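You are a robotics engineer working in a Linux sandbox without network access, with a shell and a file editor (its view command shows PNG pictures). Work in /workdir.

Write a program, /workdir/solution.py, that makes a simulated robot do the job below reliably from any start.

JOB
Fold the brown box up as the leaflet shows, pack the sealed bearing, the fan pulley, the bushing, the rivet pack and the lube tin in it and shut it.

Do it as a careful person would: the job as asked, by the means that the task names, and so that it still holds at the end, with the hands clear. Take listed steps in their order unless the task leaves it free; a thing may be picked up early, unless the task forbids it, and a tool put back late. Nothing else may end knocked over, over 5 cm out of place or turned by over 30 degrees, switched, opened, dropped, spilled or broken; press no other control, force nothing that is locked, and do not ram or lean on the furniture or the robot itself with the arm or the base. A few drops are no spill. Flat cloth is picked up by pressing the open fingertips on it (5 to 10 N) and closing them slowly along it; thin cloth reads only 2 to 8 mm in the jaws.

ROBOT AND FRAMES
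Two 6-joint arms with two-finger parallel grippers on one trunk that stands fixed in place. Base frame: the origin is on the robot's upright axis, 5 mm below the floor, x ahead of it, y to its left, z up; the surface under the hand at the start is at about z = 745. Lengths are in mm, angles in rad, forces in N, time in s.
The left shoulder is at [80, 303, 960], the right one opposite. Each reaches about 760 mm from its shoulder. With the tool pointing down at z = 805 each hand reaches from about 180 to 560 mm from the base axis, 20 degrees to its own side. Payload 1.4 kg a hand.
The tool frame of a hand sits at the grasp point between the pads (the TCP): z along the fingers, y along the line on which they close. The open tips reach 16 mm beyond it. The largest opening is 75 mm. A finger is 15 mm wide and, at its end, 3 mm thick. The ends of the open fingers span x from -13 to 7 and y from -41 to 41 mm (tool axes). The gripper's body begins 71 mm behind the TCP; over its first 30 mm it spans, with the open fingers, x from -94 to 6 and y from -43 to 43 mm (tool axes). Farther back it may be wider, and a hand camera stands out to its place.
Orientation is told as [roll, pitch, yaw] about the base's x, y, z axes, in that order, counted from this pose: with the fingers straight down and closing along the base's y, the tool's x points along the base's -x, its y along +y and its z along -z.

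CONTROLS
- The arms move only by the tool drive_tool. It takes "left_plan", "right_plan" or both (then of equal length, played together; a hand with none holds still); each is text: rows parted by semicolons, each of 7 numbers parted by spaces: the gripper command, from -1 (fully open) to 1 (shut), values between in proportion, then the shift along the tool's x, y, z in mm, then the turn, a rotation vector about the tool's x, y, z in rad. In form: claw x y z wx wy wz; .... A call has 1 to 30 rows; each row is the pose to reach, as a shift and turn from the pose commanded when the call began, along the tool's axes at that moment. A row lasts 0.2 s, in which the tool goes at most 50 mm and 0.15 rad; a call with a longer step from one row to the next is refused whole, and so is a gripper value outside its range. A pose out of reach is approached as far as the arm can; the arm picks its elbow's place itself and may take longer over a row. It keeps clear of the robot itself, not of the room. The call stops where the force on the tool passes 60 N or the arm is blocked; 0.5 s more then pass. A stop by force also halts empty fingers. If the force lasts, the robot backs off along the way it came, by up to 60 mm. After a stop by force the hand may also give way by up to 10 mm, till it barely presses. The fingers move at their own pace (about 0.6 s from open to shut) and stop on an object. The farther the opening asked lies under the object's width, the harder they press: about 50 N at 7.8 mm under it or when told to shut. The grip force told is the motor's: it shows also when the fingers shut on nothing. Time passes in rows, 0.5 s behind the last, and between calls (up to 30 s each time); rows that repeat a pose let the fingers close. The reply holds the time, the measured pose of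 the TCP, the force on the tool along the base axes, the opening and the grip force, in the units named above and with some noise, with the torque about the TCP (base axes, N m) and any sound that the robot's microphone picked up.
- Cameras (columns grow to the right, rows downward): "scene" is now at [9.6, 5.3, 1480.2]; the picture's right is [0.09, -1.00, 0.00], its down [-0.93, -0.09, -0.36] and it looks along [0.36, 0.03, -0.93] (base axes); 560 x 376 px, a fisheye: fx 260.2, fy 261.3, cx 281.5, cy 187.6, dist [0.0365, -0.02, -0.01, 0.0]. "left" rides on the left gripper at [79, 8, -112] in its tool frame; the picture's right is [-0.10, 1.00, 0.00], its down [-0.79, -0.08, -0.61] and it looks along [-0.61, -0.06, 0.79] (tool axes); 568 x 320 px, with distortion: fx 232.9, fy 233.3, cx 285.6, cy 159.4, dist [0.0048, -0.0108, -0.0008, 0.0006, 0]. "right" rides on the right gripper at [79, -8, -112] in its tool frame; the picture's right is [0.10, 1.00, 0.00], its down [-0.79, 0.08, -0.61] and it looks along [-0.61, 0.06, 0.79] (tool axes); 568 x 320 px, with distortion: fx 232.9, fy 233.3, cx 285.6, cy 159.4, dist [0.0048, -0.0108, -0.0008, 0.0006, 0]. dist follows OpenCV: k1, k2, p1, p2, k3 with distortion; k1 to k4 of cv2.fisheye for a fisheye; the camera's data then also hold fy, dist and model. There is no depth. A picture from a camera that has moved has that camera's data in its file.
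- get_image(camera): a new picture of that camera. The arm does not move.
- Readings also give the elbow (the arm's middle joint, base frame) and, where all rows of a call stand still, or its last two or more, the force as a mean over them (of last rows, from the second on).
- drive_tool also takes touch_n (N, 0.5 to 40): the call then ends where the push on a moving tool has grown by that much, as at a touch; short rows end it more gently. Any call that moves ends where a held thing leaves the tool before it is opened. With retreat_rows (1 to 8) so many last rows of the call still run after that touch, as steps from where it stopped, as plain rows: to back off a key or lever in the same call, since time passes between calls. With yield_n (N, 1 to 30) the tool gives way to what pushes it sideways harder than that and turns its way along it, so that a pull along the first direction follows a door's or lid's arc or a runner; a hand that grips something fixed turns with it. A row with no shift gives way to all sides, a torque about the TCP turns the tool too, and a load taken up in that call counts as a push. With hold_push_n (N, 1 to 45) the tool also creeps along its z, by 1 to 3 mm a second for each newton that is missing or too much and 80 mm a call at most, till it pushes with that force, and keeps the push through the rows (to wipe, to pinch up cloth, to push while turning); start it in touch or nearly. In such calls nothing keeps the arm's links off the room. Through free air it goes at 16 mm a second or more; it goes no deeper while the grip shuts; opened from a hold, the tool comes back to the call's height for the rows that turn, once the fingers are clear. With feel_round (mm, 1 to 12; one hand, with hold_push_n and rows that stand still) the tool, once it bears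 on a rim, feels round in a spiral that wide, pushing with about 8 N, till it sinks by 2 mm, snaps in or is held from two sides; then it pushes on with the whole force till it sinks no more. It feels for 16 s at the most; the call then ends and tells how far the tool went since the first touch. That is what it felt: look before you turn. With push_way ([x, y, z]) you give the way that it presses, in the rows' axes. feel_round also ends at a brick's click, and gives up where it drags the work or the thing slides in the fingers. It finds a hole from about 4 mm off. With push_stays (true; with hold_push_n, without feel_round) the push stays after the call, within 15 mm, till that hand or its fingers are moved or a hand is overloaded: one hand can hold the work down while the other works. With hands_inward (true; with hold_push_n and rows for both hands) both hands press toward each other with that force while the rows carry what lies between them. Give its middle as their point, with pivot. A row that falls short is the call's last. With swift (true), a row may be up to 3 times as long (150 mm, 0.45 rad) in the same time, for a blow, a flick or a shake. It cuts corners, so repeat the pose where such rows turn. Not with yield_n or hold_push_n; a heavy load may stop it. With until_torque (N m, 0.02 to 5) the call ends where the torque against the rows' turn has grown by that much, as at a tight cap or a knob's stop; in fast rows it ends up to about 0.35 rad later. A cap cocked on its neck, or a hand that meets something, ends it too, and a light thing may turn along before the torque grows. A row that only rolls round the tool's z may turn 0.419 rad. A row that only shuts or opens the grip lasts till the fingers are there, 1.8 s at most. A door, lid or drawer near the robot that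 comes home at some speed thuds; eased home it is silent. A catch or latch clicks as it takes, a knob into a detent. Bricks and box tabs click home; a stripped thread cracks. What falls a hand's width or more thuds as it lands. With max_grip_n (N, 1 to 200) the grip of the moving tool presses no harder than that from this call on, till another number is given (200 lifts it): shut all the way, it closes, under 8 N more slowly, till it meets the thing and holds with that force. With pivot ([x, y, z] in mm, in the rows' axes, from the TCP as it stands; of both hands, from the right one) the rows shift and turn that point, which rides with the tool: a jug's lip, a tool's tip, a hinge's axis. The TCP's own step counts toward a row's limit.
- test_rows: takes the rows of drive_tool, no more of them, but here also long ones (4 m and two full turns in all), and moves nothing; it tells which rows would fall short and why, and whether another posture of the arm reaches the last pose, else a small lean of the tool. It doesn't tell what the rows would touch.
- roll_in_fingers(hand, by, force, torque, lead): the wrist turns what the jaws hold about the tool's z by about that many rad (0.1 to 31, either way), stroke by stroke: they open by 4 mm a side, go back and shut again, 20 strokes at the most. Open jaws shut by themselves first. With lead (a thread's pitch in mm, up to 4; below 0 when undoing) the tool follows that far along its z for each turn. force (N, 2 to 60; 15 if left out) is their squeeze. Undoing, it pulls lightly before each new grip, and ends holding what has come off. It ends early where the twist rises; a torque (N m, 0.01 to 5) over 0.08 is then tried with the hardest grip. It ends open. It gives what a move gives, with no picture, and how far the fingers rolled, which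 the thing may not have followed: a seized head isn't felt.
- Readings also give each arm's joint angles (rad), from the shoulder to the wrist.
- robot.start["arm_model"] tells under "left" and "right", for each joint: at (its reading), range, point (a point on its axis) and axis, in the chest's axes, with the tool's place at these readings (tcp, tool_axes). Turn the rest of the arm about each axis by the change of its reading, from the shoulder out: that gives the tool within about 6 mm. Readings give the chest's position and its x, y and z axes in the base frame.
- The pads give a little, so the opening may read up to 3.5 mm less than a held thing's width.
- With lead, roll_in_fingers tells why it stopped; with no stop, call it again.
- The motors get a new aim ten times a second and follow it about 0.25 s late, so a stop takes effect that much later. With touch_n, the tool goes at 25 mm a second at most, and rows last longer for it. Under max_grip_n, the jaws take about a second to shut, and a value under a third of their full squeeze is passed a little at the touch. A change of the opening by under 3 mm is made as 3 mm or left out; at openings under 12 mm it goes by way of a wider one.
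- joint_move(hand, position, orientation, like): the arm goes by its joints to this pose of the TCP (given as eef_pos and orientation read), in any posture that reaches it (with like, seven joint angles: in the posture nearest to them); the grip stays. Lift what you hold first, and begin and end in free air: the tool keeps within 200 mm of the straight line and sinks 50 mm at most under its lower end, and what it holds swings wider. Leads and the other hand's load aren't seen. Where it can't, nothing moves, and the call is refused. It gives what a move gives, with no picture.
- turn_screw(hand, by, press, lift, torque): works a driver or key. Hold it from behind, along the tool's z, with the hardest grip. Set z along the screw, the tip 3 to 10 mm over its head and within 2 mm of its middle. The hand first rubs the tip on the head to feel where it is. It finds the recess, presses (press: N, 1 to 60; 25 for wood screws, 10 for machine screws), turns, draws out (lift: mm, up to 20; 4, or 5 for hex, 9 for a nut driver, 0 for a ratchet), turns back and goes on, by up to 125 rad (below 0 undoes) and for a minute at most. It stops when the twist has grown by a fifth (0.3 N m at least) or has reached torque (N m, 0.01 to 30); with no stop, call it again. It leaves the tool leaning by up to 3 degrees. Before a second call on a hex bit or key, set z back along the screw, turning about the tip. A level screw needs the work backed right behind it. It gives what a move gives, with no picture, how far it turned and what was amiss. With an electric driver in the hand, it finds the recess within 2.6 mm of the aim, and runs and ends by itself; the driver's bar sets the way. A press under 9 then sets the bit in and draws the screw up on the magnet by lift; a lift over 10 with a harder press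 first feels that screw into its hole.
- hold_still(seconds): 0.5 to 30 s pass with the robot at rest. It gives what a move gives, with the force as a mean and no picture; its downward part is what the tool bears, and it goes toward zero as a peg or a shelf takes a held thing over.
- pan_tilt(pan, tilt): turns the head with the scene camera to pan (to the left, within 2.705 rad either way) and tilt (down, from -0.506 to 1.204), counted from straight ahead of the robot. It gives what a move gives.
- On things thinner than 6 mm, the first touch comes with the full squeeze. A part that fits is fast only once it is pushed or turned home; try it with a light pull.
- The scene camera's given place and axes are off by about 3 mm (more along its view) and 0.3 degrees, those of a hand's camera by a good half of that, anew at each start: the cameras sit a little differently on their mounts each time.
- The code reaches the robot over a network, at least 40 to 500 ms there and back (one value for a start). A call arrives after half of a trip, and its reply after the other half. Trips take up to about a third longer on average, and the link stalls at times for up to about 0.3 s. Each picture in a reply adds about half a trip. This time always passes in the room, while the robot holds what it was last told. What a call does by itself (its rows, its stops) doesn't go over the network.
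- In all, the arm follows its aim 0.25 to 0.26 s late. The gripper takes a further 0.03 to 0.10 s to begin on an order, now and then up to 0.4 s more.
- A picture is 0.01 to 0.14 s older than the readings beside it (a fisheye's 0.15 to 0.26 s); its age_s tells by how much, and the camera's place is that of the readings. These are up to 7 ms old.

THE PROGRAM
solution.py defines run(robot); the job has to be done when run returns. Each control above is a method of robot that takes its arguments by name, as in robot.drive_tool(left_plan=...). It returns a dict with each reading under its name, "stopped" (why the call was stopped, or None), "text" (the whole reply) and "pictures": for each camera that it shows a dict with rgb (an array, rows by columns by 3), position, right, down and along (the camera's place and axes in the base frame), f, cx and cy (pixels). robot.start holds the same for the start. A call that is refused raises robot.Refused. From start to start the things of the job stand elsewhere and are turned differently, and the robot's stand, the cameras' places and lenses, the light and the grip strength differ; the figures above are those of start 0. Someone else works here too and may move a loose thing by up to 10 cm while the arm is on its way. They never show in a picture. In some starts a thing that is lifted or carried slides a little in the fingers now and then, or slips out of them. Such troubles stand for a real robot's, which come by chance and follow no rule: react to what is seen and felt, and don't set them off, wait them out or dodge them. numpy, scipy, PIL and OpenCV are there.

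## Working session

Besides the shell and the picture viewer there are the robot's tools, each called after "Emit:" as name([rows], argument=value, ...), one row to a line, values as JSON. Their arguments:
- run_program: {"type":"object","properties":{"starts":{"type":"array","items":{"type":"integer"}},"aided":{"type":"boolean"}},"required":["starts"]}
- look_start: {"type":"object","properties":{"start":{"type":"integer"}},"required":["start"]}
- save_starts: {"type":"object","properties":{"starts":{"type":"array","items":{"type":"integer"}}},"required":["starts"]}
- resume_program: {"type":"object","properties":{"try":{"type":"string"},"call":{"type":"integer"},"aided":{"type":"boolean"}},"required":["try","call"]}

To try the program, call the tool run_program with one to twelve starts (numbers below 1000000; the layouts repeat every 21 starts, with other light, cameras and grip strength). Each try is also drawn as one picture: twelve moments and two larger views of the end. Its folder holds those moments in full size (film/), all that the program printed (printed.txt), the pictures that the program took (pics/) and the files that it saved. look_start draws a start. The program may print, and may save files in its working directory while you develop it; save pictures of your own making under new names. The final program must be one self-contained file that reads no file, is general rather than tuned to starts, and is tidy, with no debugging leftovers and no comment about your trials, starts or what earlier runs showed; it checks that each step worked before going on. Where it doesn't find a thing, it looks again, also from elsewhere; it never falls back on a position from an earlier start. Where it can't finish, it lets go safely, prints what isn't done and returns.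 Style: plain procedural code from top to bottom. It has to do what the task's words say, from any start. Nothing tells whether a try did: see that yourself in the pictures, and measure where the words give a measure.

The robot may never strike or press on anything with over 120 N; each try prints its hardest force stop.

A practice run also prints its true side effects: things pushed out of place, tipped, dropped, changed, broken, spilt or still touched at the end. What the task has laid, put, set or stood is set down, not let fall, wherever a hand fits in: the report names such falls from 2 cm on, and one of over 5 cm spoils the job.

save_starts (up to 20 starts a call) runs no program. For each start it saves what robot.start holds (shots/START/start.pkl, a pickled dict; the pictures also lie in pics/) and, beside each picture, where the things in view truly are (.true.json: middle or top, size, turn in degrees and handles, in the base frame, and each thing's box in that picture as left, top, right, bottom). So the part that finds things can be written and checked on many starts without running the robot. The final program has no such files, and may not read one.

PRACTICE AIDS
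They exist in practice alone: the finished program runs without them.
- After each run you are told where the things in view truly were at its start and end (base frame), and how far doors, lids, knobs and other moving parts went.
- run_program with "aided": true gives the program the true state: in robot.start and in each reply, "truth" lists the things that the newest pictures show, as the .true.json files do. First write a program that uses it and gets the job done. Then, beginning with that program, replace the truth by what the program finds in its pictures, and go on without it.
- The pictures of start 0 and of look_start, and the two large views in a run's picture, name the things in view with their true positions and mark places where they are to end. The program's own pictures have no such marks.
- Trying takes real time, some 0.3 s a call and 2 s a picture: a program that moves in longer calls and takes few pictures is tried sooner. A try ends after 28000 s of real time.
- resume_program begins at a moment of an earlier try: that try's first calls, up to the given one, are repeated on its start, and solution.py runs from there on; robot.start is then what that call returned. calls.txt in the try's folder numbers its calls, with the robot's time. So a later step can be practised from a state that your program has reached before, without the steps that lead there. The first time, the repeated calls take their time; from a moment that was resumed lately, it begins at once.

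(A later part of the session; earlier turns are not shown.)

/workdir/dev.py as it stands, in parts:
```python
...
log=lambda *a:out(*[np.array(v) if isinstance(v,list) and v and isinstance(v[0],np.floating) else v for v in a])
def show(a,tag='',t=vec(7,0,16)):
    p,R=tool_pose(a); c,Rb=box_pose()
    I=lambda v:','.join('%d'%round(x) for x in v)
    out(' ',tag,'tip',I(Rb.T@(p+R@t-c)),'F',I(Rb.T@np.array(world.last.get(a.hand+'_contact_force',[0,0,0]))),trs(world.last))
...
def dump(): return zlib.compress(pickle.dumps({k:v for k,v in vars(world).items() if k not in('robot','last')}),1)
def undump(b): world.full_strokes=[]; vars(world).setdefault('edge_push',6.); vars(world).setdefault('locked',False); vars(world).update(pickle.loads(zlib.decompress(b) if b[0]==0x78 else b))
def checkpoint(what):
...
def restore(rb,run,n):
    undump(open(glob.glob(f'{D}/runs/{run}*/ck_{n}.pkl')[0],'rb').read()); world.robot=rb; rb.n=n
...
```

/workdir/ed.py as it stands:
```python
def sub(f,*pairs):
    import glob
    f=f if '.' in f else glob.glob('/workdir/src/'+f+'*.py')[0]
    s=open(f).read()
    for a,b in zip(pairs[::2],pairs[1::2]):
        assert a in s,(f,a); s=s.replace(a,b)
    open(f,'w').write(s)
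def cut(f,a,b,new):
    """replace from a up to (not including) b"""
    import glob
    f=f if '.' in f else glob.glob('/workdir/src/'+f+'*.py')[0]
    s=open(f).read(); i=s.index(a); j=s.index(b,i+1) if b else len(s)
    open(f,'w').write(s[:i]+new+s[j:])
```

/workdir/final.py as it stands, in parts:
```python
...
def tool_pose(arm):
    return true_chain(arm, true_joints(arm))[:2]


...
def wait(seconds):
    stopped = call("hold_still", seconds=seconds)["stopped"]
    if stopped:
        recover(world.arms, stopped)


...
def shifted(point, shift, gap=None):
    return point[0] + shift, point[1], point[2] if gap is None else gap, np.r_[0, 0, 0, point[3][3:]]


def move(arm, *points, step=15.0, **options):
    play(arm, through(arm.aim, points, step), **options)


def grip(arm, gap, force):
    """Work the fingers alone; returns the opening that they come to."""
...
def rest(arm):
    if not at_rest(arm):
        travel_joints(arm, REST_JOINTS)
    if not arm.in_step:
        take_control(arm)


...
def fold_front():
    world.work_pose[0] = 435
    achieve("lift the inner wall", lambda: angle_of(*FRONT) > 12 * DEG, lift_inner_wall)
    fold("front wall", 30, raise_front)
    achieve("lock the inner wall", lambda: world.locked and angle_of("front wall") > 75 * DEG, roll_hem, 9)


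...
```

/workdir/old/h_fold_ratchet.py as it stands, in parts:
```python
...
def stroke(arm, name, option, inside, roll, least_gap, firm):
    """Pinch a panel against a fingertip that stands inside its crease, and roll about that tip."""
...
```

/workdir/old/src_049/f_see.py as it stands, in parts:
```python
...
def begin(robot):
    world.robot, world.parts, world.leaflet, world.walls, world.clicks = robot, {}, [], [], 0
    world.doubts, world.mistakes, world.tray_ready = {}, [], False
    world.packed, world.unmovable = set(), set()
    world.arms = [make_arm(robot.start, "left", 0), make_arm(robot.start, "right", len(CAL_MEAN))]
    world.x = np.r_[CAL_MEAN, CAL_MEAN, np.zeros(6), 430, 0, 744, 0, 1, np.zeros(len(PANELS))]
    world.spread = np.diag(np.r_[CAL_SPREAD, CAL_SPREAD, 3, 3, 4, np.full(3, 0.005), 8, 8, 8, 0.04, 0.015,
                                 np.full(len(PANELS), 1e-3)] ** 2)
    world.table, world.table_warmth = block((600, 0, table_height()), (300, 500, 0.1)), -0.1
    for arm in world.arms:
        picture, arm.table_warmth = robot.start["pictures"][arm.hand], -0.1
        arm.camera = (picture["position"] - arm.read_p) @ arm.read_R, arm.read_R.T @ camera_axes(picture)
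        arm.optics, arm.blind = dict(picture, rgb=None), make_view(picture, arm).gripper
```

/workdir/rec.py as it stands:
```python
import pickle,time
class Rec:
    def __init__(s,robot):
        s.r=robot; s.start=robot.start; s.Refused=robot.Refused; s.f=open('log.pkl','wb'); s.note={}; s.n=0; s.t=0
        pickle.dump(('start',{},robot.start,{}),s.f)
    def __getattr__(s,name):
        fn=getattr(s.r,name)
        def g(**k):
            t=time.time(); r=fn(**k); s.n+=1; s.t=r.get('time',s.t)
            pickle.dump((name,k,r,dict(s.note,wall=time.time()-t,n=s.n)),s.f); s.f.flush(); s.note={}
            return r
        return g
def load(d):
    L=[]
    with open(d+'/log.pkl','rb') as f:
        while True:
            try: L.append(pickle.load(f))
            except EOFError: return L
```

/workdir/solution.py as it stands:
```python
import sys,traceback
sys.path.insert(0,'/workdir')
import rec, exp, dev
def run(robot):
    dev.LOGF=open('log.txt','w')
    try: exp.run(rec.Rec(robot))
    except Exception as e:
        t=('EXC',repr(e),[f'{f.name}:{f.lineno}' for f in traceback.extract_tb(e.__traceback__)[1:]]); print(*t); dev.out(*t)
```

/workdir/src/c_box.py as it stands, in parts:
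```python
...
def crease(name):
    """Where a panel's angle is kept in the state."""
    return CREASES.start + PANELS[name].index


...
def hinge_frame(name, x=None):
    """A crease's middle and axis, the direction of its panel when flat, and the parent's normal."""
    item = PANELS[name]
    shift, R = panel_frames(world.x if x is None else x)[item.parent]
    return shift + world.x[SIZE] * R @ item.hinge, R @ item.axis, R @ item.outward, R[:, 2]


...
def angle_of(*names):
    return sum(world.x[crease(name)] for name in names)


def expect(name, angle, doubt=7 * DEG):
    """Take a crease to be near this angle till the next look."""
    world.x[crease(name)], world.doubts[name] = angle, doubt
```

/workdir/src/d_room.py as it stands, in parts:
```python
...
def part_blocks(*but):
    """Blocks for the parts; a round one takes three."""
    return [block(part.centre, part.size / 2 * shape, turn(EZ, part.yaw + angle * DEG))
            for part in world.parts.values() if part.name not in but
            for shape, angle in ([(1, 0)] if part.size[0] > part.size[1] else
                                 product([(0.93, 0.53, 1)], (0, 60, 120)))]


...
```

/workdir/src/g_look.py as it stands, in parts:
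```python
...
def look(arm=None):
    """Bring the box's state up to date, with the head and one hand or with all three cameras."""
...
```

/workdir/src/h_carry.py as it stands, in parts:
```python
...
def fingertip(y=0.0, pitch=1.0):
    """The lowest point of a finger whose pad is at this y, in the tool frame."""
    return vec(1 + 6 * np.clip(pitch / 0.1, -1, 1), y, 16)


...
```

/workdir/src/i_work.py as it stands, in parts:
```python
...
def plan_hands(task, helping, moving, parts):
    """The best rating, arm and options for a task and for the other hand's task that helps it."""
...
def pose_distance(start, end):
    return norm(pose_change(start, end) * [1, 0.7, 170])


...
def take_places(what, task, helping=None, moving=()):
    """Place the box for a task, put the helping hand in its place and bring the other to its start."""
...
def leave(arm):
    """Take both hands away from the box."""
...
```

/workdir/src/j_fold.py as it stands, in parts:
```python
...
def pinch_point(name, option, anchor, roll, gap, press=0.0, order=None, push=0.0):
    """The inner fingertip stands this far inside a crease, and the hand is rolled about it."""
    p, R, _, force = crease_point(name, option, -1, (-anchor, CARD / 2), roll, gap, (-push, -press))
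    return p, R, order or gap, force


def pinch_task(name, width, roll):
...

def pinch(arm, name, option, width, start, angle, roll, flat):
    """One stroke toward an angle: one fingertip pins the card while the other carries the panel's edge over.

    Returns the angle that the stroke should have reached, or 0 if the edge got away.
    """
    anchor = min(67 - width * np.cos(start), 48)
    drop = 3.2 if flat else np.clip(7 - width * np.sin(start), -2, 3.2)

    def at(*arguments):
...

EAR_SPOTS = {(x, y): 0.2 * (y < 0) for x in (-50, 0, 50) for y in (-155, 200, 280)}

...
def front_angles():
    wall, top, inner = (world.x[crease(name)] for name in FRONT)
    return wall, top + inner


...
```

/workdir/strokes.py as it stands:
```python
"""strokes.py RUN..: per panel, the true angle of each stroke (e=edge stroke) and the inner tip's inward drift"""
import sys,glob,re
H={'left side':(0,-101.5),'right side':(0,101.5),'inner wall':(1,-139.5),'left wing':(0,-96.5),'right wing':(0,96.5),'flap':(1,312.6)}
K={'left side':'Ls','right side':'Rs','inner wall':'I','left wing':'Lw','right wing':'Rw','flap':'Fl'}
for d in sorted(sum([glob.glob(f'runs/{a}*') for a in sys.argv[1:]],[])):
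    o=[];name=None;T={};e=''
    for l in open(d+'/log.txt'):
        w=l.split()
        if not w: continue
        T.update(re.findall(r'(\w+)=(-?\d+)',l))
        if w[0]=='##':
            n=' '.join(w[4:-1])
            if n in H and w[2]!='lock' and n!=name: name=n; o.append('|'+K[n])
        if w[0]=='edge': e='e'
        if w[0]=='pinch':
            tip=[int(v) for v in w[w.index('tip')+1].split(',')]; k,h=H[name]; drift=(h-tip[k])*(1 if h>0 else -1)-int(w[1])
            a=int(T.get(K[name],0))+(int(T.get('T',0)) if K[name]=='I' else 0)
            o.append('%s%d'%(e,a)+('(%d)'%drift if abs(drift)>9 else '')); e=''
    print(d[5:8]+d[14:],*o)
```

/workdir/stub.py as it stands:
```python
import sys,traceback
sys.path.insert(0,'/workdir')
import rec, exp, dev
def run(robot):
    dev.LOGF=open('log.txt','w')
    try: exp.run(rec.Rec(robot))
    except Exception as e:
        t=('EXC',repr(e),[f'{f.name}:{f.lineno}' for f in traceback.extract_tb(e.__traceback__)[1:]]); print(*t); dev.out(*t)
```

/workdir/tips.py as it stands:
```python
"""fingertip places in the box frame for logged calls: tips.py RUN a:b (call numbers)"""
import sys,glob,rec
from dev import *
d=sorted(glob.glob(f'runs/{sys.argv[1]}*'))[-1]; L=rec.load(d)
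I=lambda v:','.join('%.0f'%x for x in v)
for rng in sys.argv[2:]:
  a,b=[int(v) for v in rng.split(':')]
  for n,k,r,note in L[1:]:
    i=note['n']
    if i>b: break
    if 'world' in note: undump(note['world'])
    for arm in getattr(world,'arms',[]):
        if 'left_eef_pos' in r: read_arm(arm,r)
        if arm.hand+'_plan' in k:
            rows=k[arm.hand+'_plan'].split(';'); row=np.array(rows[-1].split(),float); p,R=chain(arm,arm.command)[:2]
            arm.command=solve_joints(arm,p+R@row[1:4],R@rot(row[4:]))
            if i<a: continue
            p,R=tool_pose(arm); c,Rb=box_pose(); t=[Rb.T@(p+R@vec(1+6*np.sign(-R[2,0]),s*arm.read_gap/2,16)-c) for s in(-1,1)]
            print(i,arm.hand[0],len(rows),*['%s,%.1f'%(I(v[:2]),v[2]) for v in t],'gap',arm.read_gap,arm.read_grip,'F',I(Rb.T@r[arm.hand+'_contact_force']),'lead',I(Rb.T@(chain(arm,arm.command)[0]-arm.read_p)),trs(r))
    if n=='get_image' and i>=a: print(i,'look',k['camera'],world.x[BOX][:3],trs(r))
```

```bash
cd /workdir && export OMP_NUM_THREADS=1 && python tips.py 071 66:82 100:118 | cut -c1-150 | grep -v look; python tips.py 070 55:62 | cut -c1-150| grep -v look
```

```text
66 l 8 85,27,8.5 160,26,5.5 gap 74.7 0.0 F -3,3,1 lead 4,-6,-6 Ls=13 box=(446,58,748,33,0)
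67 l 8 83,29,-4.2 157,28,-7.2 gap 74.5 0.0 F -2,-1,30 lead -28,70,-97 
68 l 5 84,29,-4.3 148,28,-7.2 gap 64.0 11.2 F -1,0,31 lead -25,70,-97 
69 l 7 95,30,-4.0 143,29,6.9 gap 49.4 0.1 F 4,-2,28 lead -78,92,-88 
70 l 7 96,28,0.5 135,28,24.3 gap 45.0 0.1 F 4,-2,23 lead -82,93,-89 
71 l 8 87,24,9.6 159,24,29.7 gap 75.0 0.0 F -3,3,0 lead -6,4,-11 
72 l 4 82,25,56.1 155,25,75.1 gap 75.0 0.1 F -0,-0,-1 lead -2,-7,21 
75 l 7 81,25,8.5 156,25,5.3 gap 75.0 0.0 F -4,3,1 lead 6,-7,-5 
76 l 8 78,27,-4.1 153,26,-7.2 gap 74.8 0.1 F -2,0,30 lead -27,70,-97 
77 l 5 80,27,-4.5 147,26,-7.5 gap 67.6 5.9 F -3,1,33 lead -25,70,-97 
78 l 8 89,27,-2.7 140,27,8.3 gap 52.6 0.1 F 7,-1,27 lead -90,90,-86 
79 l 7 90,26,0.9 131,26,26.0 gap 48.1 0.0 F 6,-2,22 lead -89,91,-89 box=(443,57,748,33,0)
80 l 9 85,22,11.1 157,22,31.5 gap 75.0 0.0 F -3,4,1 lead -6,4,-11 
81 l 4 81,23,57.0 153,23,76.1 gap 75.0 0.1 F -0,0,-2 lead 2,-3,21 
101 l 8 68,242,11.2 143,242,7.7 gap 75.0 0.0 F -3,2,1 lead 8,-7,-4 
102 l 8 72,239,0.0 147,239,-2.2 gap 75.0 0.0 F 0,1,31 lead -9,9,-48 
103 l 5 72,239,-0.5 140,238,-2.9 gap 68.0 6.3 F -3,0,34 lead -6,8,-48 
104 l 9 71,240,-2.1 121,240,7.9 gap 50.9 0.1 F 10,-1,34 lead -130,62,-41 
105 l 7 72,239,1.2 109,240,22.0 gap 41.9 0.0 F 8,-2,19 lead -108,63,-49 
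106 l 9 72,238,10.7 143,238,31.5 gap 74.5 0.1 F -2,1,0 lead -5,1,-7 
107 l 4 68,239,57.1 140,239,76.5 gap 74.5 0.1 F -1,-0,-2 lead 3,-4,10 
110 l 7 70,242,9.1 145,242,5.9 gap 74.5 0.0 F -3,-0,1 lead 8,-7,-3 
111 l 8 73,240,-0.4 147,239,-2.6 gap 74.5 0.3 F 0,1,31 lead -7,9,-48 
112 l 5 74,239,-1.5 145,239,-4.1 gap 71.8 6.1 F -3,1,34 lead -6,9,-47 
113 l 9 71,241,-2.0 121,241,7.3 gap 51.1 0.0 F 9,-0,33 lead -128,63,-41 
114 l 7 73,241,0.7 109,241,21.4 gap 42.1 0.1 F 7,-1,22 lead -106,63,-48 
115 l 9 71,242,9.8 143,242,29.3 gap 75.0 0.1 F -2,1,1 lead -2,-1,-4 
116 l 4 68,242,55.5 140,242,74.2 gap 75.0 0.0 F 1,-0,-1 lead 3,-4,12 
55 r 8 -159,25,8.6 -84,26,11.4 gap 74.9 0.2 F 3,3,1 lead -5,-4,-9 box=(460,-89,745,140,0)
56 r 8 -158,31,-3.7 -83,31,-1.4 gap 74.5 0.1 F 6,3,32 lead 30,74,-99 
57 r 5 -156,31,-3.6 -84,31,-1.5 gap 72.5 5.9 F 5,2,33 lead 30,75,-99 
58 r 6 -142,31,11.0 -86,31,-0.3 gap 56.9 0.0 F -3,-1,31 lead 73,92,-86 
59 r 7 -132,30,31.5 -87,31,3.9 gap 52.6 0.0 F -2,-1,25 lead 77,94,-87 
60 r 7 -157,21,27.8 -85,21,7.6 gap 74.9 0.0 F 2,3,1 lead 3,6,-8 
61 r 4 -157,22,77.1 -84,23,57.3 gap 74.9 0.0 F 1,-0,-0 lead -4,-2,21 
```

```bash
cd /workdir && for s in 44 47 51 55; do echo == $s; grep -h "pinch" runs/069_start$s/log.txt | sed -E 's/tip [-0-9,]+ F [-0-9,]+//; s/box=\([-0-9,]+\)//; s/ pinch //; s/want/w/' | tr '\n' '|' | cut -c1-1500; echo; done; python strokes.py 069; sed -n 1,200p dry.py | grep -n "pinch\|read_grip\|grip" 
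```

```text
== 44
19 [62.4,51.4] w 43  Ls=40|20 [60.8,48.1] w 53  Ls=54|21 [61.9,46.6] w 62  Ls=63|22 [58.3,43.0] w 67  Ls=87|27 [55.0,36.4] w 88  Ls=105|32 [56.9,30.4] w 115  Ls=119|41 [52.2,25.9] w 142  Lbe=-7 Lfe=-7 Ls=138|19 [np.float64(66.92085567038073),50.5] w 43  Rs=4|20 [66.8,47.2] w 57  |20 [65.8,46.4] w 58  |20 [65.2,45.9] w 57  |20 [63.8,47.5] w 57  |20 [63.4,48.6] w 53  Rs=40|24 [62.4,46.9] w 76  Rs=49 |28 [65.5,47.2] w 95  Rs=65 |33 [55.4,32.2] w 115  Lbe=0 Rs=110 |40 [56.5,24.8] w 142  Rs=134|14 [np.float64(66.90419972704325),55.4] w 52  I=0 T=1|14 [66.1,54.4] w 60  I=0 T=11|28 [65.8,46.4] w 46  |29 [52.4,43.0] w 67  |29 [46.6,40.2] w 72  |29 [45.1,43.0] w 67  |28 [53.4,44.5] w 61  |28 [np.float64(66.59021073671857),44.1] w 61  |28 [49.9,42.4] w 62  |29 [44.9,43.2] w 65  |28 [56.5,43.8] w 62  Lw=8|28 [55.5,44.7] w 57  |28 [49.6,43.6] w 56  |28 [55.9,44.7] w 58  |28 [57.8,44.7] w 56  |28 [58.0,44.7] w 55  |28 [58.8,44.2] w 57  |28 [58.0,44.2] w 59  Lw=10|28 [59.4,41.9] w 62  Lw=12|28 [58.0,44.7] w 58  |28 [57.6,44.9] w 56  |28 [58.0,44.4] w 58  |28 [57.8,44.9] w 56  |28 [57.0,43.8] w 60  Lw=14|28 [52.4,44.1] w 61  Lw=16|28 [59.2,42.6] w 61  Lw=18|28 [57.3,42.4] w 61  Lw=18|28 [58.6,44.5] w 61  Lw=17|28 [56.9,44.1] w 58  |28 [57.4,44.7] w 58  |28 [55.8,44.4] w 58  |28 [56.7,44.7] w 58  |29 [56.5,42.3] w 64  Lw=18|29 [55.4,43.2] w 64  Lw=20|29 [56.9,42.1] w 68  Lw=62|30 [56.9,36.9] w 79  Lw=90 Rs=89|37 [57.4,14.8] w 160  Lw=141|28 [63.0,44.7] w 55  |28 [np.float64(66.5296737571858)

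== 47
19 [64.1,46.8] w 43  Ls=5|19 [65.5,50.0] w 48  Ls=46|21 [61.9,50.8] w 63  Ls=61|24 [61.9,44.3] w 74  Ls=76|28 [54.0,31.7] w 93  Ls=105|36 [54.7,33.5] w 115  Ls=114|41 [55.1,25.6] w 142  Lbe=-8 Lfe=-8 Ls=138|19 [np.float64(66.9210033625578),47.9] w 43  Rs=14|22 [74.5,62.6] w 69  Rs=58|26 [71.3,48.2] w 85  Rs=87|31 [50.8,30.6] w 115  Rs=114|41 [45.4,25.6] w 142  Rs=134|14 [64.4,53.6] w 52  I=0 T=12|28 [61.6,46.1] w 53  Lw=14 Rs=89|29 [65.5,47.2] w 71  Lw=59|35 [64.8,39.6] w 115  Lw=99|45 [53.6,17.6] w 160  Lw=155|28 [np.float64(66.85511987511028),47.9] w 53  |29 [np.float64(66.443334733202),43.6] w 65  Rw=10 |28 [np.float64(66.77550171178072),44.3] w 55  Rw=14|28 [np.float64(66.672057464353),44.3] w 58  Rw=16 |28 [np.float64(66.74537398238893),44.3] w 56  Rw=17 |28 [65.2,46.1] w 58  Rw=19|28 [np.float64(66.62099529579837),43.6] w 60  Rw=20 |33 [68.0,42.5] w 100  Rw=92|43 [46.8,15.8] w 160  Rw=160 |27 [65.2,45.4] w 52  Fl=16|31 [66.2,45.4] w 90  Fl=87|39 [55.8,47.9] w 100  Fl=97|

== 51
19 [np.float64(66.92132773884512),59.8] w 43  Ls=46|21 [63.4,55.4] w 61  Ls=62|23 [64.4,51.1] w 72  Ls=79|28 [64.1,33.8] w 94  Ls=106 |33 [64.4,32.8] w 115  Ls=117|41 [55.8,27.0] w 142  Lbe=-8 Lfe=-8 Ls=139|19 [np.float64(66.92137025231325),61.2] w 43  Rs=48|22 [66.6,56.9] w 65  Rs=66|26 [67.0,50.4] w 84  Rs=83|29 [65.9,37.4] w 100  Rs=105|36 [63.7,33.8] w 115  Rs=118|41 [46.1,26.6] w 142  Lfe=0 Rbe=-14 Rfe=-14 Rs=141 |14 [np.float64(66.8885095658591),54.4] w 53  I=56 T=7|28 [np.float64(66.85634918375926),47.9] w 53  Lw=48|29 [62.3,48.2] w 70  Lw=76|34 [61.9,32.8] w 108  Lw=110|45 [64.4,16.9] w 160  Lw=159|28 [np.float64(66.74569799429179),55.4] w 56  Rw=57|29 [69.8,52.2] w 69  Rw=84|34 [66.6,33.1] w 114  Rw=118|46 [54.0,16.9] w 160  Rw=162|27 [np.float64(66.90792219943124),56.9] w 50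  Fl=57|31 [65.5,47.9] w 86  Fl=86|37 [64.8,48.2] w 100  Fl=93|

== 55
19 [64.3,57.3] w 43  Ls=29|20 [63.4,56.3] w 53  Ls=36|20 [63.7,57.9] w 57  Ls=53 |23 [63.7,51.8] w 71  Ls=65 |25 [63.0,49.3] w 82  Ls=80|29 [62.7,41.0] w 98  Ls=95 |35 [65.6,32.6] w 115  Ls=111 |39 [54.7,25.0] w 142  Lbe=-4 Lfe=-4 Ls=137|19 [63.4,54.1] w 43  Rs=28 |20 [67.5,58.9] w 58  Rs=47 |25 [66.9,57.9] w 79  Rs=63 |28 [66.6,53.1] w 95  Rs=77 |34 [65.9,42.9] w 115  Rs=96 |39 [65.3,24.6] w 142  Rs=133 |14 [64.6,59.8] w 52  I=27 T=20|28 [64.3,60.2] w 53  Lw=31 |29 [65.0,57.0] w 70  Lw=56 |32 [65.0,49.0] w 90  Lw=80 |36 [65.3,37.4] w 115  Lw=107 |45 [55.0,19.2] w 160  Lw=157 |28 [np.float64(66.85612636250995),61.8] w 53  Rw=31 |31 [71.4,62.7] w 82  Rw=57 |31 [68.2,53.4] w 86  Rw=78 |35 [68.5,34.6] w 115  Rw=115 |45 [47.7,17.6] w 160  Rw=163 |27 [np.float64(66.86464301324838),61.8] w 51  Fl=43|30 [66.2,54.1] w 82  Fl=71 |35 [65.3,45.4] w 100  Fl=93 |

06942 |Ls e0(36) e0(64) e0(64) e0(66) e0(70) e0(67)
06944 |Ls e40(-11) e54(-14) 63(-13) 87 105 119 138 |Rs e4 4 4 4 4 e40(-15) 49(-13) 65 110 134 |I e1(-10) e11 |Lw e0 e0 0 0 e0 e6 e6(-11) e6(13) e8(-20) e8(-26) e8(-26) e8(-25) e8(-24) e8(-25) e8(-22) e10(-20) e12(-19) e12(-26) e12(-27) e12(-25) e14(-22) e14(-20) e16(-19) e18(-18) e18(-20) e17(-20) e17(-26) e17(-27) e17(-22) e17(-24) e18(-16) e20(-20) 62(-18) 90(-11) 141(-14) |Rw e3 e5 e7 7 e8 e9 e11 50 99 159 |Fl e7(-17) e10(-19) e13(-17) e14(-17) e16(-16) 66(-10) 91
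06946 |Rs e9 e49(-10) 61(-12) 97 121 140 |Ls e4 6 e16(-15) 53(-11) 69(-12) 108 136 |I e1 e1 e0 e2 e3(-11) e3(-13) |Lw e5(-11) e10 e11 56 93 159 |Rw e0 e0(-16) e0(-15) e6(-16) e10(-18) 52(-17) 98 155(-10) |Fl e7(-17) e11(-15) e56(-15) 96 99
06947 |Ls e5 e46(-13) 61 76(-9) 105 114 138 |Rs e14 58 87 114 134 |I e12 |Lw e14 59(-10) 99 155 |Rw e5(-12) e10(-17) e14(-20) e16(-15) e17(-15) e19(-15) e20(-15) 92(-9) 160 |Fl e16(-10) 87 97
06948 |Ls e28(38) e38(34) e42(32) 54(17) 64(13) 75(14) 96(18) 110(36) 140(35) |Rs e5(35) e31(46) e37(52) 46(18) 58(20) 66(23) 76(25) 87(20) 123(17) |I e46(44) |Lw e0(94) e17(96) e2(89) e2(82) e19(101) e18(103) e18(101) 5(64) e22(98) e21(103) 6(83) e20(99) e19(100) e19(101) e20(100) 23(84) e24(98) 26(79) e30(93) e32(94) 37(73) 44(58) 48(62) 55(53) 59(65) 54(88) 47(56) |Rw e34(64) 58(25) 74(17) 157(13) |Fl e39(43) 65(17) 93(21)
06951 |Ls e46 62 79 106 117 139 |Rs e48 66 83 105 118 141 |I e63 |Lw e48(-14) 76 110 159 |Rw e57 84 118 162 |Fl e57 86 93
06952 |Rs e48 69 80 103 142 |Ls e46 63 78 90 107 116 139 |I e22 |Lw e56 82 156 |Rw e59 89 156 |Fl e59 90 101
06955 |Ls e29(41) e36(37) 53 65 80 95 111(18) 137(15) |Rs e28(41) 47(11) 63 77 96(11) 133(11) |I e47(39) |Lw e31(66) 56(12) 80 107(13) 157(16) |Rw e31(72) 57(29) 78(18) 115(19) 163(26) |Fl e43(33) 71 93
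13:        a.read_gap=max([a.gap,9*(angle_of('front wall')>.6)]+near); a.read_grip=10
```

```bash
cd /workdir && grep -n "full_strokes\|edge_push" src/*.py dry.py | grep -v j_fold; cat dry.py | sed -n 1,60p
```

```text
src/f_see.py:261:    world.packed, world.unmovable, world.edge_push, world.full_strokes = set(), set(), 2.0, []
"""kinematic dry run of the whole job on a layout: catches coding and planning errors"""
import sys,time,traceback,pickle,numpy as np,copy
import dev
from dev import *
class Fake:
    n=0;t=0;note={}
    class Refused(Exception):pass
def send(arms,commands,**o):
    Fake.n+=1;Fake.t+=len(commands)*.2+.9
    for k,a in enumerate(arms):
        a.command,a.gap=commands[-1,k,:6],commands[-1,k,6]; a.q=getattr(a,'_read',a.command); a.read_p=chain(a,a.q)[0]
        near=[p.size[1] for p in world.parts.values() if norm(p.centre-tool_pose(a)[0])<25]+([a.load.size[1]] if a.load else [])
        a.read_gap=max([a.gap,9*(angle_of('front wall')>.6)]+near); a.read_grip=10
    return len(commands)
pc=dev.plan_commands
def plan(arm,*a):
    p=pc(arm,*a); arm._read=p.read; return p
def nop(*a,**k): return [0]
rh=dev.lock_hem
def roll(*a): rh(*a); world.locked=True
def setup(i):
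    dev.plan_commands=plan; dev.send_rows=send
    for f in('call','show','look','take_view','scan_table','checkpoint','hem_state','wait'): setattr(dev,f,nop)
    dev.look_for=lambda a,p,r:copy.copy(p); dev.lock_hem=roll
    undump(open(f'worlds/{i}.pkl','rb').read()); world.robot=Fake(); world.unmovable=set(); world.last={}
    s=np.sign(np.cos(world.x[69])); world.front_arm=world.arms[int(s>0)]; world.work_pose=vec(435,-120*s,(90-93*s)*DEG)
    for a in world.arms: a.q=a.command=REST_JOINTS.copy(); a.aim=here(a); a.limits[1,0]=-.58
if __name__=='__main__':
  verbose='-v' in sys.argv
  for i in [a for a in sys.argv[1:] if a[0]!='-']:
    setup(int(i)); Fake.n=0; o=[]; t0=time.time()
    def lg(*a):
        if verbose: out(*a)
        elif a[0]=='plan': o.append('%s%.1f'%(a[2],a[-1]))
        elif a[0]=='slide': o.append('@%d,%d,%d'%tuple(a[1]))
        elif a[0] in('park','pack'): o.append(a[0]+':'+a[1][0]+a[2]+('' if a[0]=='park' or in_box(a[4][:3]) else '~'))
        elif a[0]=='carry' and a[1]>95: o.append('^%d'%a[1])
        elif a[0]=='drag': o.append('drag:'+a[1][0]+a[2])
    dev.log=lg; dev.print=lambda *a:(o.append('!'+a[0]) if '!'+a[0] not in o else 0) if not verbose else print(*a)
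    try:
        if '-p' in sys.argv: undump(open(f'worlds/{i}_fold_lid.pkl','rb').read())
        for f in (fold_tray,fold_front,fold_lid,pack_parts,shut_box)[3*('-p' in sys.argv):]: f(); o.append('|'); open(f'worlds/{i}_{f.__name__}.pkl','wb').write(dump())
    except Exception as e: o.append('EXC %r %s'%(e,[f'{f.name}:{f.lineno}' for f in traceback.extract_tb(e.__traceback__)[-3:]] if not isinstance(e,Failed) else ''))
    print(i,*o,'calls',Fake.n,'cpu %d'%(time.time()-t0),flush=True)
```

```bash
cd /workdir && cat > /tmp/e1.py <<'EOF'
from ed import *
cut('j_fold','def pinch(arm','EAR_SPOTS','''def meet_edge(arm, at, flip):
    """Close the outer fingertip onto a flat edge, just clear of the table. Returns the roll that sets it down again."""
    def tilt():
        return flip * tool_pose(arm)[1][2, 1]

    for down in vec(-3.6, -5.2) / 75:
        move(arm, at(down, 75, PINCH_PRESS), step=3, hold=2)
        on_table = tilt()
        for rise in np.arange(0.6, 3.1, 0.6) / 75:
            if tilt() < on_table + 0.3 / 75:
                move(arm, at(down + rise, 75, PINCH_PRESS))
        log("  tilt", vec(on_table, tilt()) * 75)  # DEV
        if grip(arm, 45, 9) > 54:
            break
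    return on_table - 0.4 / 75


def pinch(arm, name, option, width, start, angle, roll):
    """One stroke toward an angle: one fingertip pins the card while the other carries the panel's edge over.

    Returns the angle that the stroke should have reached, or 0 if the edge got away at once.
    """
    anchor, flat = min(67 - width * np.cos(start), 48), start < 21 * DEG

    def at(*arguments):
        return pinch_point(name, option, anchor, *arguments)

    def slant(now):
        return np.arcsin(np.minimum(np.sin(start) + anchor / width * np.sin(now), 0.995))

    def span(now):
        return anchor * np.cos(now) + width * np.cos(slant(now))

    tilt, push, reached = (-3.6 if flat else 2) / 75, world.edge_push, 0
    move(arm, shifted(at(0, 75), 45 * EZ), shifted(at(tilt, 75), 8 * EZ), step=10, free=True)
    move(arm, *[at(tilt, 75, press) for press in (0, 4, PINCH_PRESS)], step=3)
    if flat:
        # Only friction lifts a flat edge: the jaws keep closing, to squeeze as hard as the inner fingertip holds.
        rolls = np.r_[np.linspace(meet_edge(arm, at, option[1]), 12 * DEG, 6), np.linspace(12 * DEG, roll, 6)[1:]]
        first = arm.read_gap  # DEV
        gaps = span(rolls) + min(arm.read_gap - span(0), 3)
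        orders = gaps - np.interp(rolls / DEG, (-2, 3, 12, 30), (5, 8.5, 12, 15))
        points = [at(*state, PINCH_PRESS + push, order, push) for *state, order in zip(rolls, gaps, orders)]
        move(arm, points[0], *points[:6], max_grip_n=30)
        reached = (12 * DEG + slant(12 * DEG)) * (arm.read_grip > 4)
        show(arm, "edge %.0f %s" % (push, vec(first, arm.read_gap, arm.read_grip)), fingertip(-option[1] * arm.read_gap / 2, option[2]))  # DEV
        move(arm, *points[6:], hold=2)
    else:
        grip(arm, 45, 9)
        first = arm.read_gap  # DEV
        least = anchor * np.cos(roll) + max(width * np.cos(angle - roll), 2) + 1
        move(arm, *[at(now, span(now), PINCH_PRESS, max(span(now) - 14, least), push / 3)
                    for now in np.linspace(0, roll, 8)[1:]], step=8, hold=2, max_grip_n=11)
    if arm.read_grip > 1:
        reached = min(roll + slant(roll), angle)
    slid = (at(roll, arm.read_gap)[0] - tool_pose(arm)[0]) @ hinge_frame(name)[2]
    world.edge_push = np.clip(push + (-2 if slid > 15 else 4.5 * (flat and not reached)), -2, 11)
    if reached and anchor > 37 and angle > roll + np.pi / 2:
        gap = (anchor * np.sin(angle) + CARD / 2 * (1 + np.cos(angle))) / np.sin(angle - roll)
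        move(arm, at(roll, gap, PINCH_PRESS, gap - 2), step=3, hold=2, max_grip_n=25)
        reached = angle * (arm.read_grip > 1)
    if reached == angle:
        wait(8)
    show(arm, "pinch %.0f %s want %.0f" % (anchor, vec(first, arm.read_gap, arm.read_grip, slid), reached / DEG), fingertip(-option[1] * arm.read_gap / 2, option[2]))  # DEV
    move(arm, at(roll - 3 * DEG, 75, 20), at(roll - 11 * DEG, 75, 3), shifted(at(15 * DEG, 75), 6 * EZ), step=5)
    move(arm, shifted(at(15 * DEG, 75), 55 * EZ), free=True)
    world.strokes[name].append(reached)
    return reached


def fold_panel(name, angle):
    """Fold a panel to an angle, stroke by stroke."""
    width = PANELS[name].width * world.x[SIZE]
    arm, option = take_places("fold the " + name, pinch_task(name, width, 31 * DEG))
    pose, strokes = world.x[POSE], world.strokes[name]
    for _ in range(8):
        start = np.clip(angle_of(name), 0, 0.7 * strokes[-1] + 5 * DEG)
        reached = pinch(arm, name, option, width, start, angle, 31 * DEG)
        expect(name, max(strokes) * (SET if angle in strokes else 0.5), (7 if reached else 15) * DEG)
        look(arm)
        if reached == angle or pose_distance(pose, world.x[POSE]) > 25:
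            break
    if strokes.count(angle) > 1 and angle_of(name) > SET * angle / 2:
        world.x[crease(name)] = SET * angle         # seen edge-on, an upright panel shows its angle poorly
    leave(arm)


def lift_inner_wall():
    arm, option = take_places("lift the inner wall", pinch_task("wall top", 53, 42 * DEG))
    pinch(arm, "wall top", option, 53, np.clip(front_angles()[1], 0, 10 * DEG), 75 * DEG, 42 * DEG)
    expect("inner wall", 0.4 * max(world.strokes["wall top"]))
    look(arm)
    leave(arm)


''')
sub('f_see','world.packed, world.unmovable, world.edge_push, world.full_strokes = set(), set(), 2.0, []',
 'world.packed, world.unmovable = set(), set()\n    world.edge_push, world.strokes = 2.0, {name: [0] for name in PANELS}')
sub('k_run','''lambda: angle_of(*FRONT) > 12 * DEG, lift_inner_wall)''','''lambda: angle_of(*FRONT) > 10 * DEG and sum(world.strokes["wall top"]) > 40 * DEG,
            lift_inner_wall, 12)''')
sub('dev.py',"world.full_strokes=[]; vars(world).setdefault('edge_push',6.)","world.strokes={n:[0] for n in PANELS}; vars(world).setdefault('edge_push',2.)")
EOF
python /tmp/e1.py 2>&1 || PYTHONPATH=. python /tmp/e1.py; cat src/g_look.py
```

```text
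# ---------------------------------------------------------------- looking

def hand_axes(closing, pitch=0.0, down=-EZ):
    """Tool axes with the jaws along a direction and the body leaning toward the camera's side."""
    z = blend(down, -cross(closing, down), pitch)
    return np.stack([cross(closing, z), closing + 0 * z, z], -1)


def everything_but(arm, *parts):
    return fixed_blocks() + card_blocks() + part_blocks(*parts) + [table_block()] + arm_blocks(other(arm))


def viewpoints(arm, targets, low, high, room):
    """Postures in free air near some points, with the share of these that the hand camera sees."""
    random = np.random.default_rng(1)
    count = 1500
    p = random.choice(targets, count) + random.uniform([-90, -90, low], [90, 90, high], (count, 3))
    R = rot(random.uniform(-0.6, 0.6, (count, 3)) * [1, 1, 0]) \
        @ hand_axes(blend(EY, -EX, random.uniform(-2.2, 2.2, count)), np.full(count, 0.25))
    q = true_joints_for(arm, p, R)
    good = np.nonzero(joint_margin(arm, q) > 0.15)[0]
    good = good[clearance(arm, q[good], 75.0, everything_but(arm)) > room]
    local = ((targets - p[good, None]) @ R[good] - arm.camera[0]) @ arm.camera[1]
    seen = (sample(arm.blind, lens(arm.optics, local), 1) == 0) & (local[..., 2] > 0.5 * norm(local))
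    return q[good], seen.mean(1)


def calibrate(arm, count=8):
    """Find an arm's errors from views of the flat blank in postures as unlike as can be."""
    rim = (np.abs(EDGE_POINTS[:, 0]) > 130) | (np.abs(EDGE_POINTS[:, 1] - 80) > 270)
    targets = card_points(world.x, EDGE_POINTS[rim][::4], EDGE_PANEL[rim][::4])
    views, visited = [], []
    while len(views) < count:
        if len(visited) > 2 * count:
            raise Failed("the %s camera does not show the blank" % arm.hand)
        q, seen = viewpoints(arm, targets, 50, 170, 35 if len(views) > 1 else 75)
        if not len(q):
            break
        novelty = np.min([norm((q - before) * [2, 2, 1.5, 1, 1, 0.6]) for before in visited] or [1], 0)
        visited.append(q[np.argmax(novelty * np.minimum(seen, 0.4 if len(views) > 1 else 1))])
        travel_joints(arm, visited[-1], 75.0)
        view = take_view(arm)
        if fit_view(view):
            views.append(view)
    rest(arm)
    return views


def calibrate_arms():
    before = world.spread.copy()
    scene = take_view()
    fit_view(scene)
    taken = [calibrate(arm) for arm in world.arms]
    world.spread = before
    fit_view(scene)
    for views in filter(None, taken):
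        fit_fingertips(views)
        log("cal", [round(fit_view(view), 2) for view in views])  # DEV


# ---------------------------------------------------------------- following the box

def slab_points():
    """Points round both faces of each panel: place, step to the next point, panel number."""
    found = []
    for item, face in product(PANELS.values(), (-1.2, 1.2)):
        for a, b in zip(item.outline, np.roll(item.outline, -1, 0)):
            count = int(norm(b - a) / 16) + 1
            found += [np.r_[a + k / count * (b - a) + face * EZ, (b - a) / count, item.index] for k in range(count)]
    found = np.array(found)
    return found[:, :3], found[:, 3:6], found[:, 6].astype(int)


SLAB_POINTS, SLAB_STEPS, SLAB_PANEL = slab_points()


def add_evidence(view):
    """Give a view its votes for and against card, and its brightness gradient."""
    usable = view.hidden + covered(view, part_blocks()) == 0
    votes, light = card_votes(view.warmth), cv2.GaussianBlur(np.log(view.colour.sum(-1) + 40), (0, 0), 0.7)
    view.zoom, view.pose = 1 if view.arm else 2, camera_pose(view, world.x)
    view.votes = cv2.resize(np.where(view.over_table, votes, np.minimum(votes, 0)) * usable, None,
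                            fx=view.zoom, fy=view.zoom)
    view.gradient = np.dstack(np.gradient(light)[::-1]) * usable[..., None]
    return view


def silhouette(view, points):
    """The pixels of a view's votes that the card covers."""
    local = (points - view.pose[0]) @ view.pose[1]
    ahead = local[:, 2] > 0.1 * norm(local)
    pixels = np.int32(16 * (view.zoom * (lens(view.picture, local[ahead]) + 0.5) - 0.5))
    mask = np.zeros(view.votes.shape, np.uint8)
    for corners in filter(len, np.split(pixels, np.nonzero(np.diff(SLAB_PANEL[ahead]))[0] + 1)):
        cv2.fillConvexPoly(mask, cv2.convexHull(corners), 1, shift=4)
    return mask


def support(views, states, names=()):
    """How well the views bear out each state, by the card's silhouette and by these panels' free edges."""
    points, scores = card_points(states, SLAB_POINTS, SLAB_PANEL), np.zeros(len(states))
    for view, k in product(views, range(len(states))):
        mask = silhouette(view, points[k])
        scores[k] += cv2.mean(view.votes, mask)[0] * cv2.countNonZero(mask)
    for item in (PANELS[name] for name in names):
        free = (SLAB_PANEL == item.index) & ((SLAB_POINTS + SLAB_STEPS / 2 - item.hinge) @ item.outward > 1)
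        ends = card_points(states, (SLAB_POINTS + SLAB_STEPS)[free], SLAB_PANEL[free])
        for view in views:
            a, b = project(view, points[:, free], view.pose), project(view, ends, view.pose)
            slope = dot(sample(view.gradient, np.linspace(a, b, 5)[1:]), unit(b - a)[..., ::-1] * [1, -1])
            strength = np.minimum(np.abs(slope) / 0.08, 1).mean(0) - 0.15 * (slope != 0).mean(0)
            scores += 2 * dot(strength, np.minimum(norm(b - a), 30))
    return scores


def fit_box(views):
    """Find the box's place and its doubtful angles; returns how well its outline then fits."""
    doubts, expected = world.doubts, world.x.copy()
    creases, spreads = [crease(name) for name in doubts], vec(*doubts.values())
    steps = np.eye(len(world.x))[POSE + creases] \
        * np.r_[1, 1, 0.4 * DEG, np.full(len(creases), DEG)][:, None]

    def improve(changes):
        states = world.x + np.vstack([0 * world.x, changes])
        surprise = np.log1p(((states - expected)[:, creases] / spreads) ** 2).sum(1)
        best = np.argmax(support(views, states, doubts) - 50 * surprise - 3 * norm((states - expected)[:, BOX]))
        world.x = states[best]
        return best > 0

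    def descend(moves, sizes):
        for size in sizes:
            while improve(size * np.vstack([moves, -moves])):
                pass

    descend(steps[:3], (12, 4, 1.5))
    for step, index, spread in zip(steps[3:], creases, spreads):
        changes = np.arange(-12 * spread, 12 * spread, 2.5 * DEG)
        improve(np.outer(changes[np.abs(world.x[index] + changes - 55 * DEG) < 65 * DEG] / DEG, step))
    descend(np.vstack([steps, np.diff(steps[3:], axis=0)]), (4, 1.5, 0.6))
    found, world.x[POSE] = world.x[POSE], expected[POSE]
    move_box(found)
    world.doubts, agreeing, count = {}, 0, 1
    for view in views:
        mask = silhouette(view, card_points(world.x, SLAB_POINTS, SLAB_PANEL))
        votes = (view.votes * (2.0 * mask - 1))[cv2.morphologyEx(mask, cv2.MORPH_GRADIENT, np.ones((13, 13))) > 0]
        agreeing, count = agreeing + votes.sum(), count + np.abs(votes).sum()
    return agreeing / count


def doubt_all():
    fixed = FRONT + FRONT_EARS + WALLS[:2] if world.locked else []
    world.doubts = {name: 7 * DEG for name in list(PANELS)[1:] if name not in fixed}


def look(arm=None):
    """Bring the box's state up to date, with the head and one hand or with all three cameras."""
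    views = [add_evidence(take_view(camera)) for camera in [None] + ([arm] if arm else world.arms)]
    for name in ("front wall", "back wall"):
        if 5 * DEG < angle_of(name) < 75 * DEG:
            world.doubts.setdefault(name, 4 * DEG)          # these go on sinking under their load
    quality = fit_box(views)
    if quality < 0.7:
        log("POOR %.2f" % quality)  # DEV
        doubt_all()
        quality = fit_box(views)
    compare(quality)  # DEV
    if quality < 0.5:
        raise Failed("the box does not look as it should")
    return views


def loose_parts():
    return [name for name in PARTS if name not in world.packed]


def search_parts():
    """Look for the missing parts with the head, then with the hands where it does not see the table."""
    spots = level_grid(vec(450, 0, table_height()), vec(360, 800), 40).reshape(-1, 3)
    spots = unseen = spots[off_table(spots) < 1]
    for arm in [None] + 4 * world.arms:
        if len(world.parts) == len(PARTS):
            return
        if arm:
            unseen = unseen if len(unseen) > 20 else spots
            near = unseen[norm(unseen - arm.shoulder) < np.minimum(norm(unseen - other(arm).shoulder) + 50, 780)]
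            q, seen = viewpoints(arm, near, 130, 260, 40) if len(near) else ([], [])
            if len(q):
                travel_joints(arm, q[seen.argmax()], 75.0)
        view = take_view(arm)
        scan_table(view, [name for name in PARTS if name not in world.parts])
        origin, R = camera_pose(view, world.x)
        unseen = unseen[(sample(view.hidden, project(view, unseen), 1) > 0) | (unit(unseen - origin) @ R[:, 2] < 0.5)]
        if arm:
            rest(arm)
    if len(world.parts) < len(PARTS):
        raise Failed("not found: " + ", ".join(name for name in PARTS if name not in world.parts))


def survey():
    """Find the blank, the table, the leaflet, the arms' errors and the parts."""
    for arm in world.arms:
        take_control(arm)
    for arm in world.arms:
        rest(arm)
    for pan in (-0.1, 0.5, -0.7):
        call("pan_tilt", pan=pan, tilt=1.08)
        views = []
        for arm in world.arms:
            travel_joints(arm, REST_JOINTS + [0.9, 0, 0, 0, 0, 0])
            views.append(take_view())
            rest(arm)
        if find_blank(*room_map(views)):
            break
    else:
        raise Failed("not found: the flat box")
    find_furniture(*room_map(views))
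    lid_side = np.sign(np.cos(world.x[POSE][2]))
    world.front_arm = world.arms[int(lid_side > 0)]
    world.work_pose = vec(435, -120 * lid_side, (90 - 93 * lid_side) * DEG)
    calibrate_arms()
    find_furniture(*room_map(views))
    search_parts()
```

```bash
cd /workdir && cat > exp_edge.py <<'EOF'
import dev,os
from dev import *
def resume(rb,n=None):
    s=os.getcwd().split('start')[-1].split('_')[0]; d=sorted(glob.glob(f'{D}/runs/069_start{s}/ck_*'),key=lambda f:int(f.split('ck_')[1][:-4]))
    restore(rb,f'069_start{s}',n or int(d[0].split('ck_')[1][:-4]))
def run(rb):
    resume(rb); world.edge_push=2.; dev.LOGF=None
    dev.place_box=lambda *a,**k:0
    for name,w,roll in (('left side',48,31),('right side',48,31),('wall top',53,42),('left wing',39,31),('right wing',39,31),('flap',40,31)):
        task=pinch_task(name,w,roll*DEG)
        if plan_hands(task,None,(),part_blocks())[0]<2.1: continue
        arm,option=take_places(name,task); strokes=world.strokes[name]
        for k in range(4):
            start = np.clip(angle_of(name), 0, 0.7 * strokes[-1] + 5 * DEG) if roll<40 else 0
            r=pinch(arm,name,option,w,start,140*DEG,roll*DEG)
            expect(name if roll<40 else 'inner wall',.5*max(strokes)); look(arm)
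            if r>51*DEG: break
        rest(arm)
EOF
cp exp_edge.py exp.py; cp stub.py solution.py
```

```text
(no output)
```

Emit:
resume_program(try="069_start44", call=49, aided=true)

```text
start 44: the program ran to its end; ended at 487 s after 186 calls; force stops 0; side effects: none; picture: runs/073_start44/film.png
truly, at the start (base frame, mm): brown box middle [445.0, 58.0, 748.0], turned 33.0 degrees; sealed bearing middle [600.0, -205.0, 755.0], turned -58.0 degrees; brown box inside top [444.0, 59.0, 749.0], turned 33.0 degrees; fan pulley middle [757.0, -239.0, 757.0], turned -114.0 degrees; bushing middle [387.0, -320.0, 755.0], turned 138.0 degrees; rivet pack middle [629.0, 542.0, 757.0], turned -161.0 degrees; lube tin middle [702.0, 433.0, 757.0], turned 161.0 degrees; brown box lid flap middle [264.0, 336.0, 748.0], turned to 0.0 degrees (shut 90.0, open 0.0); brown box right lid wing middle [417.0, 313.0, 748.0], turned to 0.0 degrees (shut 90.0, open 0.0); brown box lid middle [322.0, 248.0, 748.0], turned to -0.0 degrees (shut 90.0, open 0.0); brown box left lid wing middle [223.0, 187.0, 748.0], turned to 0.0 degrees (shut 90.0, open 0.0); brown box left front ear middle [404.0, -109.0, 748.0], turned to -0.0 degrees (shut 90.0, open 0.0); brown box right back ear middle [488.0, 223.0, 748.0], turned to 0.0 degrees (shut 90.0, open 0.0); brown box back wall middle [382.0, 155.0, 748.0], turned to -0.0 degrees (shut 90.0, open 0.0)
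truly, at the end (base frame, mm): brown box middle [413.0, 44.0, 748.0], turned 35.0 degrees; sealed bearing middle [600.0, -205.0, 755.0], turned -58.0 degrees; brown box inside top [412.0, 46.0, 749.0], turned 35.0 degrees; fan pulley middle [757.0, -239.0, 757.0], turned -114.0 degrees; bushing middle [387.0, -320.0, 755.0], turned 138.0 degrees; rivet pack middle [629.0, 542.0, 757.0], turned -161.0 degrees; lube tin middle [702.0, 433.0, 757.0], turned 161.0 degrees; brown box lid flap middle [223.0, 318.0, 748.0], turned to 0.1 degrees (shut 90.0, open 0.0); brown box lid middle [284.0, 230.0, 748.0], turned to 0.0 degrees (shut 90.0, open 0.0); brown box left lid wing middle [187.0, 167.0, 748.0], turned to -0.0 degrees (shut 90.0, open 0.0); brown box right lid wing middle [376.0, 298.0, 754.0], turned to 18.5 degrees (shut 90.0, open 0.0); brown box back wall middle [347.0, 140.0, 748.0], turned to -0.0 degrees (shut 90.0, open 0.0); brown box left back ear middle [244.0, 68.0, 748.0], turned to -0.0 degrees (shut 90.0, open 0.0); brown box left front ear middle [376.0, -124.0, 748.0], turned to 0.1 degrees (shut 90.0, open 0.0); brown box right back ear middle [449.0, 210.0, 754.0], turned to 0.0 degrees (shut 90.0, open 0.0); brown box left side middle [309.0, -27.0, 748.0], turned to 0.2 degrees (shut 90.0, open 0.0)
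truly, parts that move: brown box lid flap turns from 90 (shut) to 0 (open) degrees: 0 at the start, 0 to 0.1 on the way, 0.1 at the end; brown box right lid wing turns from 90 (shut) to 0 (open) degrees: 0 at the start, 0 to 44.5 on the way, 18.5 at the end; brown box lid turns from 90 (shut) to 0 (open) degrees: -0 at the start, -0 to 0.1 on the way, 0 at the end; brown box left lid wing turns from 90 (shut) to 0 (open) degrees: 0 at the start, 0 to 0 on the way, -0 at the end; brown box left front ear turns from 90 (shut) to 0 (open) degrees: -0 at the start, -0 to 0.1 on the way, 0.1 at the end; brown box right back ear turns from 90 (shut) to 0 (open) degrees: 0 at the start, 0 to 0 on the way, 0 at the end; brown box back wall turns from 90 (shut) to 0 (open) degrees: -0 at the start, -0.1 to -0 on the way, -0 at the end; brown box left back ear turns from 90 (shut) to 0 (open) degrees: 0 at the start, 0 to 0 on the way, -0 at the end
plan left side l [0.0,-1.0,0.2] [] 0.99
L52 0.91 @454,56,33 err9,-2,1,0
tilt [-2.7 -1.5]
 edge 2 [64. 52.2 0.2] tip -93,4,-4 F -3,2,32 box=(445,58,748,33,0)
 pinch 19 [64. 43.4 0. -10.3] want 0 tip -93,2,-2 F -4,2,31 
tilt [-2.7 -1.4]
 edge 6 [63. 49.6 0.1] tip -91,5,-3 F -7,0,35 
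 pinch 19 [63. 44.7 0.1 -7.1] want 0 tip -90,2,1 F -7,1,30 
L76 0.92 Ls-3(0)
tilt [-2.7 -1.8]
 edge 11 [63.8 49.8 0. ] tip -87,5,-4 F -12,2,41 
 pinch 19 [63.8 45. 0.2 -3.1] want 0 tip -85,2,1 F -8,2,25 
tilt [-2.7 -1. ]
 edge 11 [63.6 49.4 0.1] tip -87,2,-4 F -11,1,41 
 pinch 19 [63.6 44.5 0.1 -3.6] want 0 tip -86,-1,1 F -8,2,25 
plan right side l [-25.0,1.0,0.3] [] 0.54
tilt [-3.1 -2.7]
 edge 11 [68.8 58.8 12. ] tip 88,29,0 F 9,-1,27 Rs=17
 pinch 19 [68.8 51.1 0. -6.2] want 17 tip 89,29,1 F 7,-2,21 Rs=1
L118 0.88 Rs9(1)
tilt [-2.8 -1.2]
 edge 11 [68.5 56.9 11.8] tip 90,28,0 F 9,-1,26 Rs=17
 pinch 20 [68.5 49.2 0. -8.2] want 26 tip 90,28,1 F 9,-2,20 Rs=1
tilt [-3.1 -1.9]
 edge 11 [68.8 57.1 11.9] tip 89,30,-1 F 10,-1,27 Rs=18
 pinch 20 [68.8 47.2 0.1 -8.1] want 26 tip 90,30,1 F 7,-1,22 Rs=2
tilt [-2.8 -1.7]
 edge 11 [69. 57.8 12. ] tip 89,30,0 F 9,0,27 Rs=20 box=(442,56,748,33,0)
 pinch 20 [69. 49.4 5.7 -14.5] want 55 tip 97,29,1 F 9,-2,20 Rs=40
L160 0.87 Rs14
plan wall top r [0.0,-1.0,0.3] [] 0.93
tilt [-2.4 -0.4]
 edge 11 [64. 54. 11.5] tip 0,-132,-3 F 2,-9,28 I=9 Rs=16 T=9
 pinch 14 [64. 42.8 0. -10.7] want 15 tip 2,-136,1 F -2,-9,18 I=11 T=0
L178 0.89 I8(11)
tilt [-2.5 -0.9]
 edge 11 [64. 53.7 10.7] tip -2,-130,-5 F 1,-8,26 I=23 T=5 box=(439,58,748,33,0)
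 pinch 14 [64. 45.8 8.5 -11.5] want 52 tip 0,-137,2 F 1,-9,17 I=50 T=8
L192 0.90 I24(21) @445,60,32
plan right wing l [0.0,1.0,0.2] [] 0.9
tilt [-1.9 -0.8]
 edge 11 [61.3 46.4 0.1] tip 81,239,-2 F 10,0,27 Rw=5 box=(435,62,748,33,0)
 pinch 28 [61.3 40. 0.2 -3.9] want 0 tip 72,239,1 F 9,-2,17 
L209 0.87 Rw3
tilt [-2.5 -2.1]
 edge 11 [61.9 51. 12. ] tip 79,237,-2 F 12,-1,28 Rw=29
 pinch 28 [61.9 37.4 0. -4.1] want 24 tip 72,236,1 F 9,-2,17 Rw=11 box=(424,54,748,34,0)
L221 0.88 Rw12 @431,54,33
tilt [-2.7 -1.9]
 edge 11 [65.1 52.5 12.2] tip 77,240,-2 F 13,-2,28 Rw=35
 pinch 29 [65.1 40.2 1.9 -5. ] want 67 tip 72,238,1 F 11,0,19 Rw=44 box=(413,44,748,35,0)
L234 0.84 Rw36(18) @420,43,33
```

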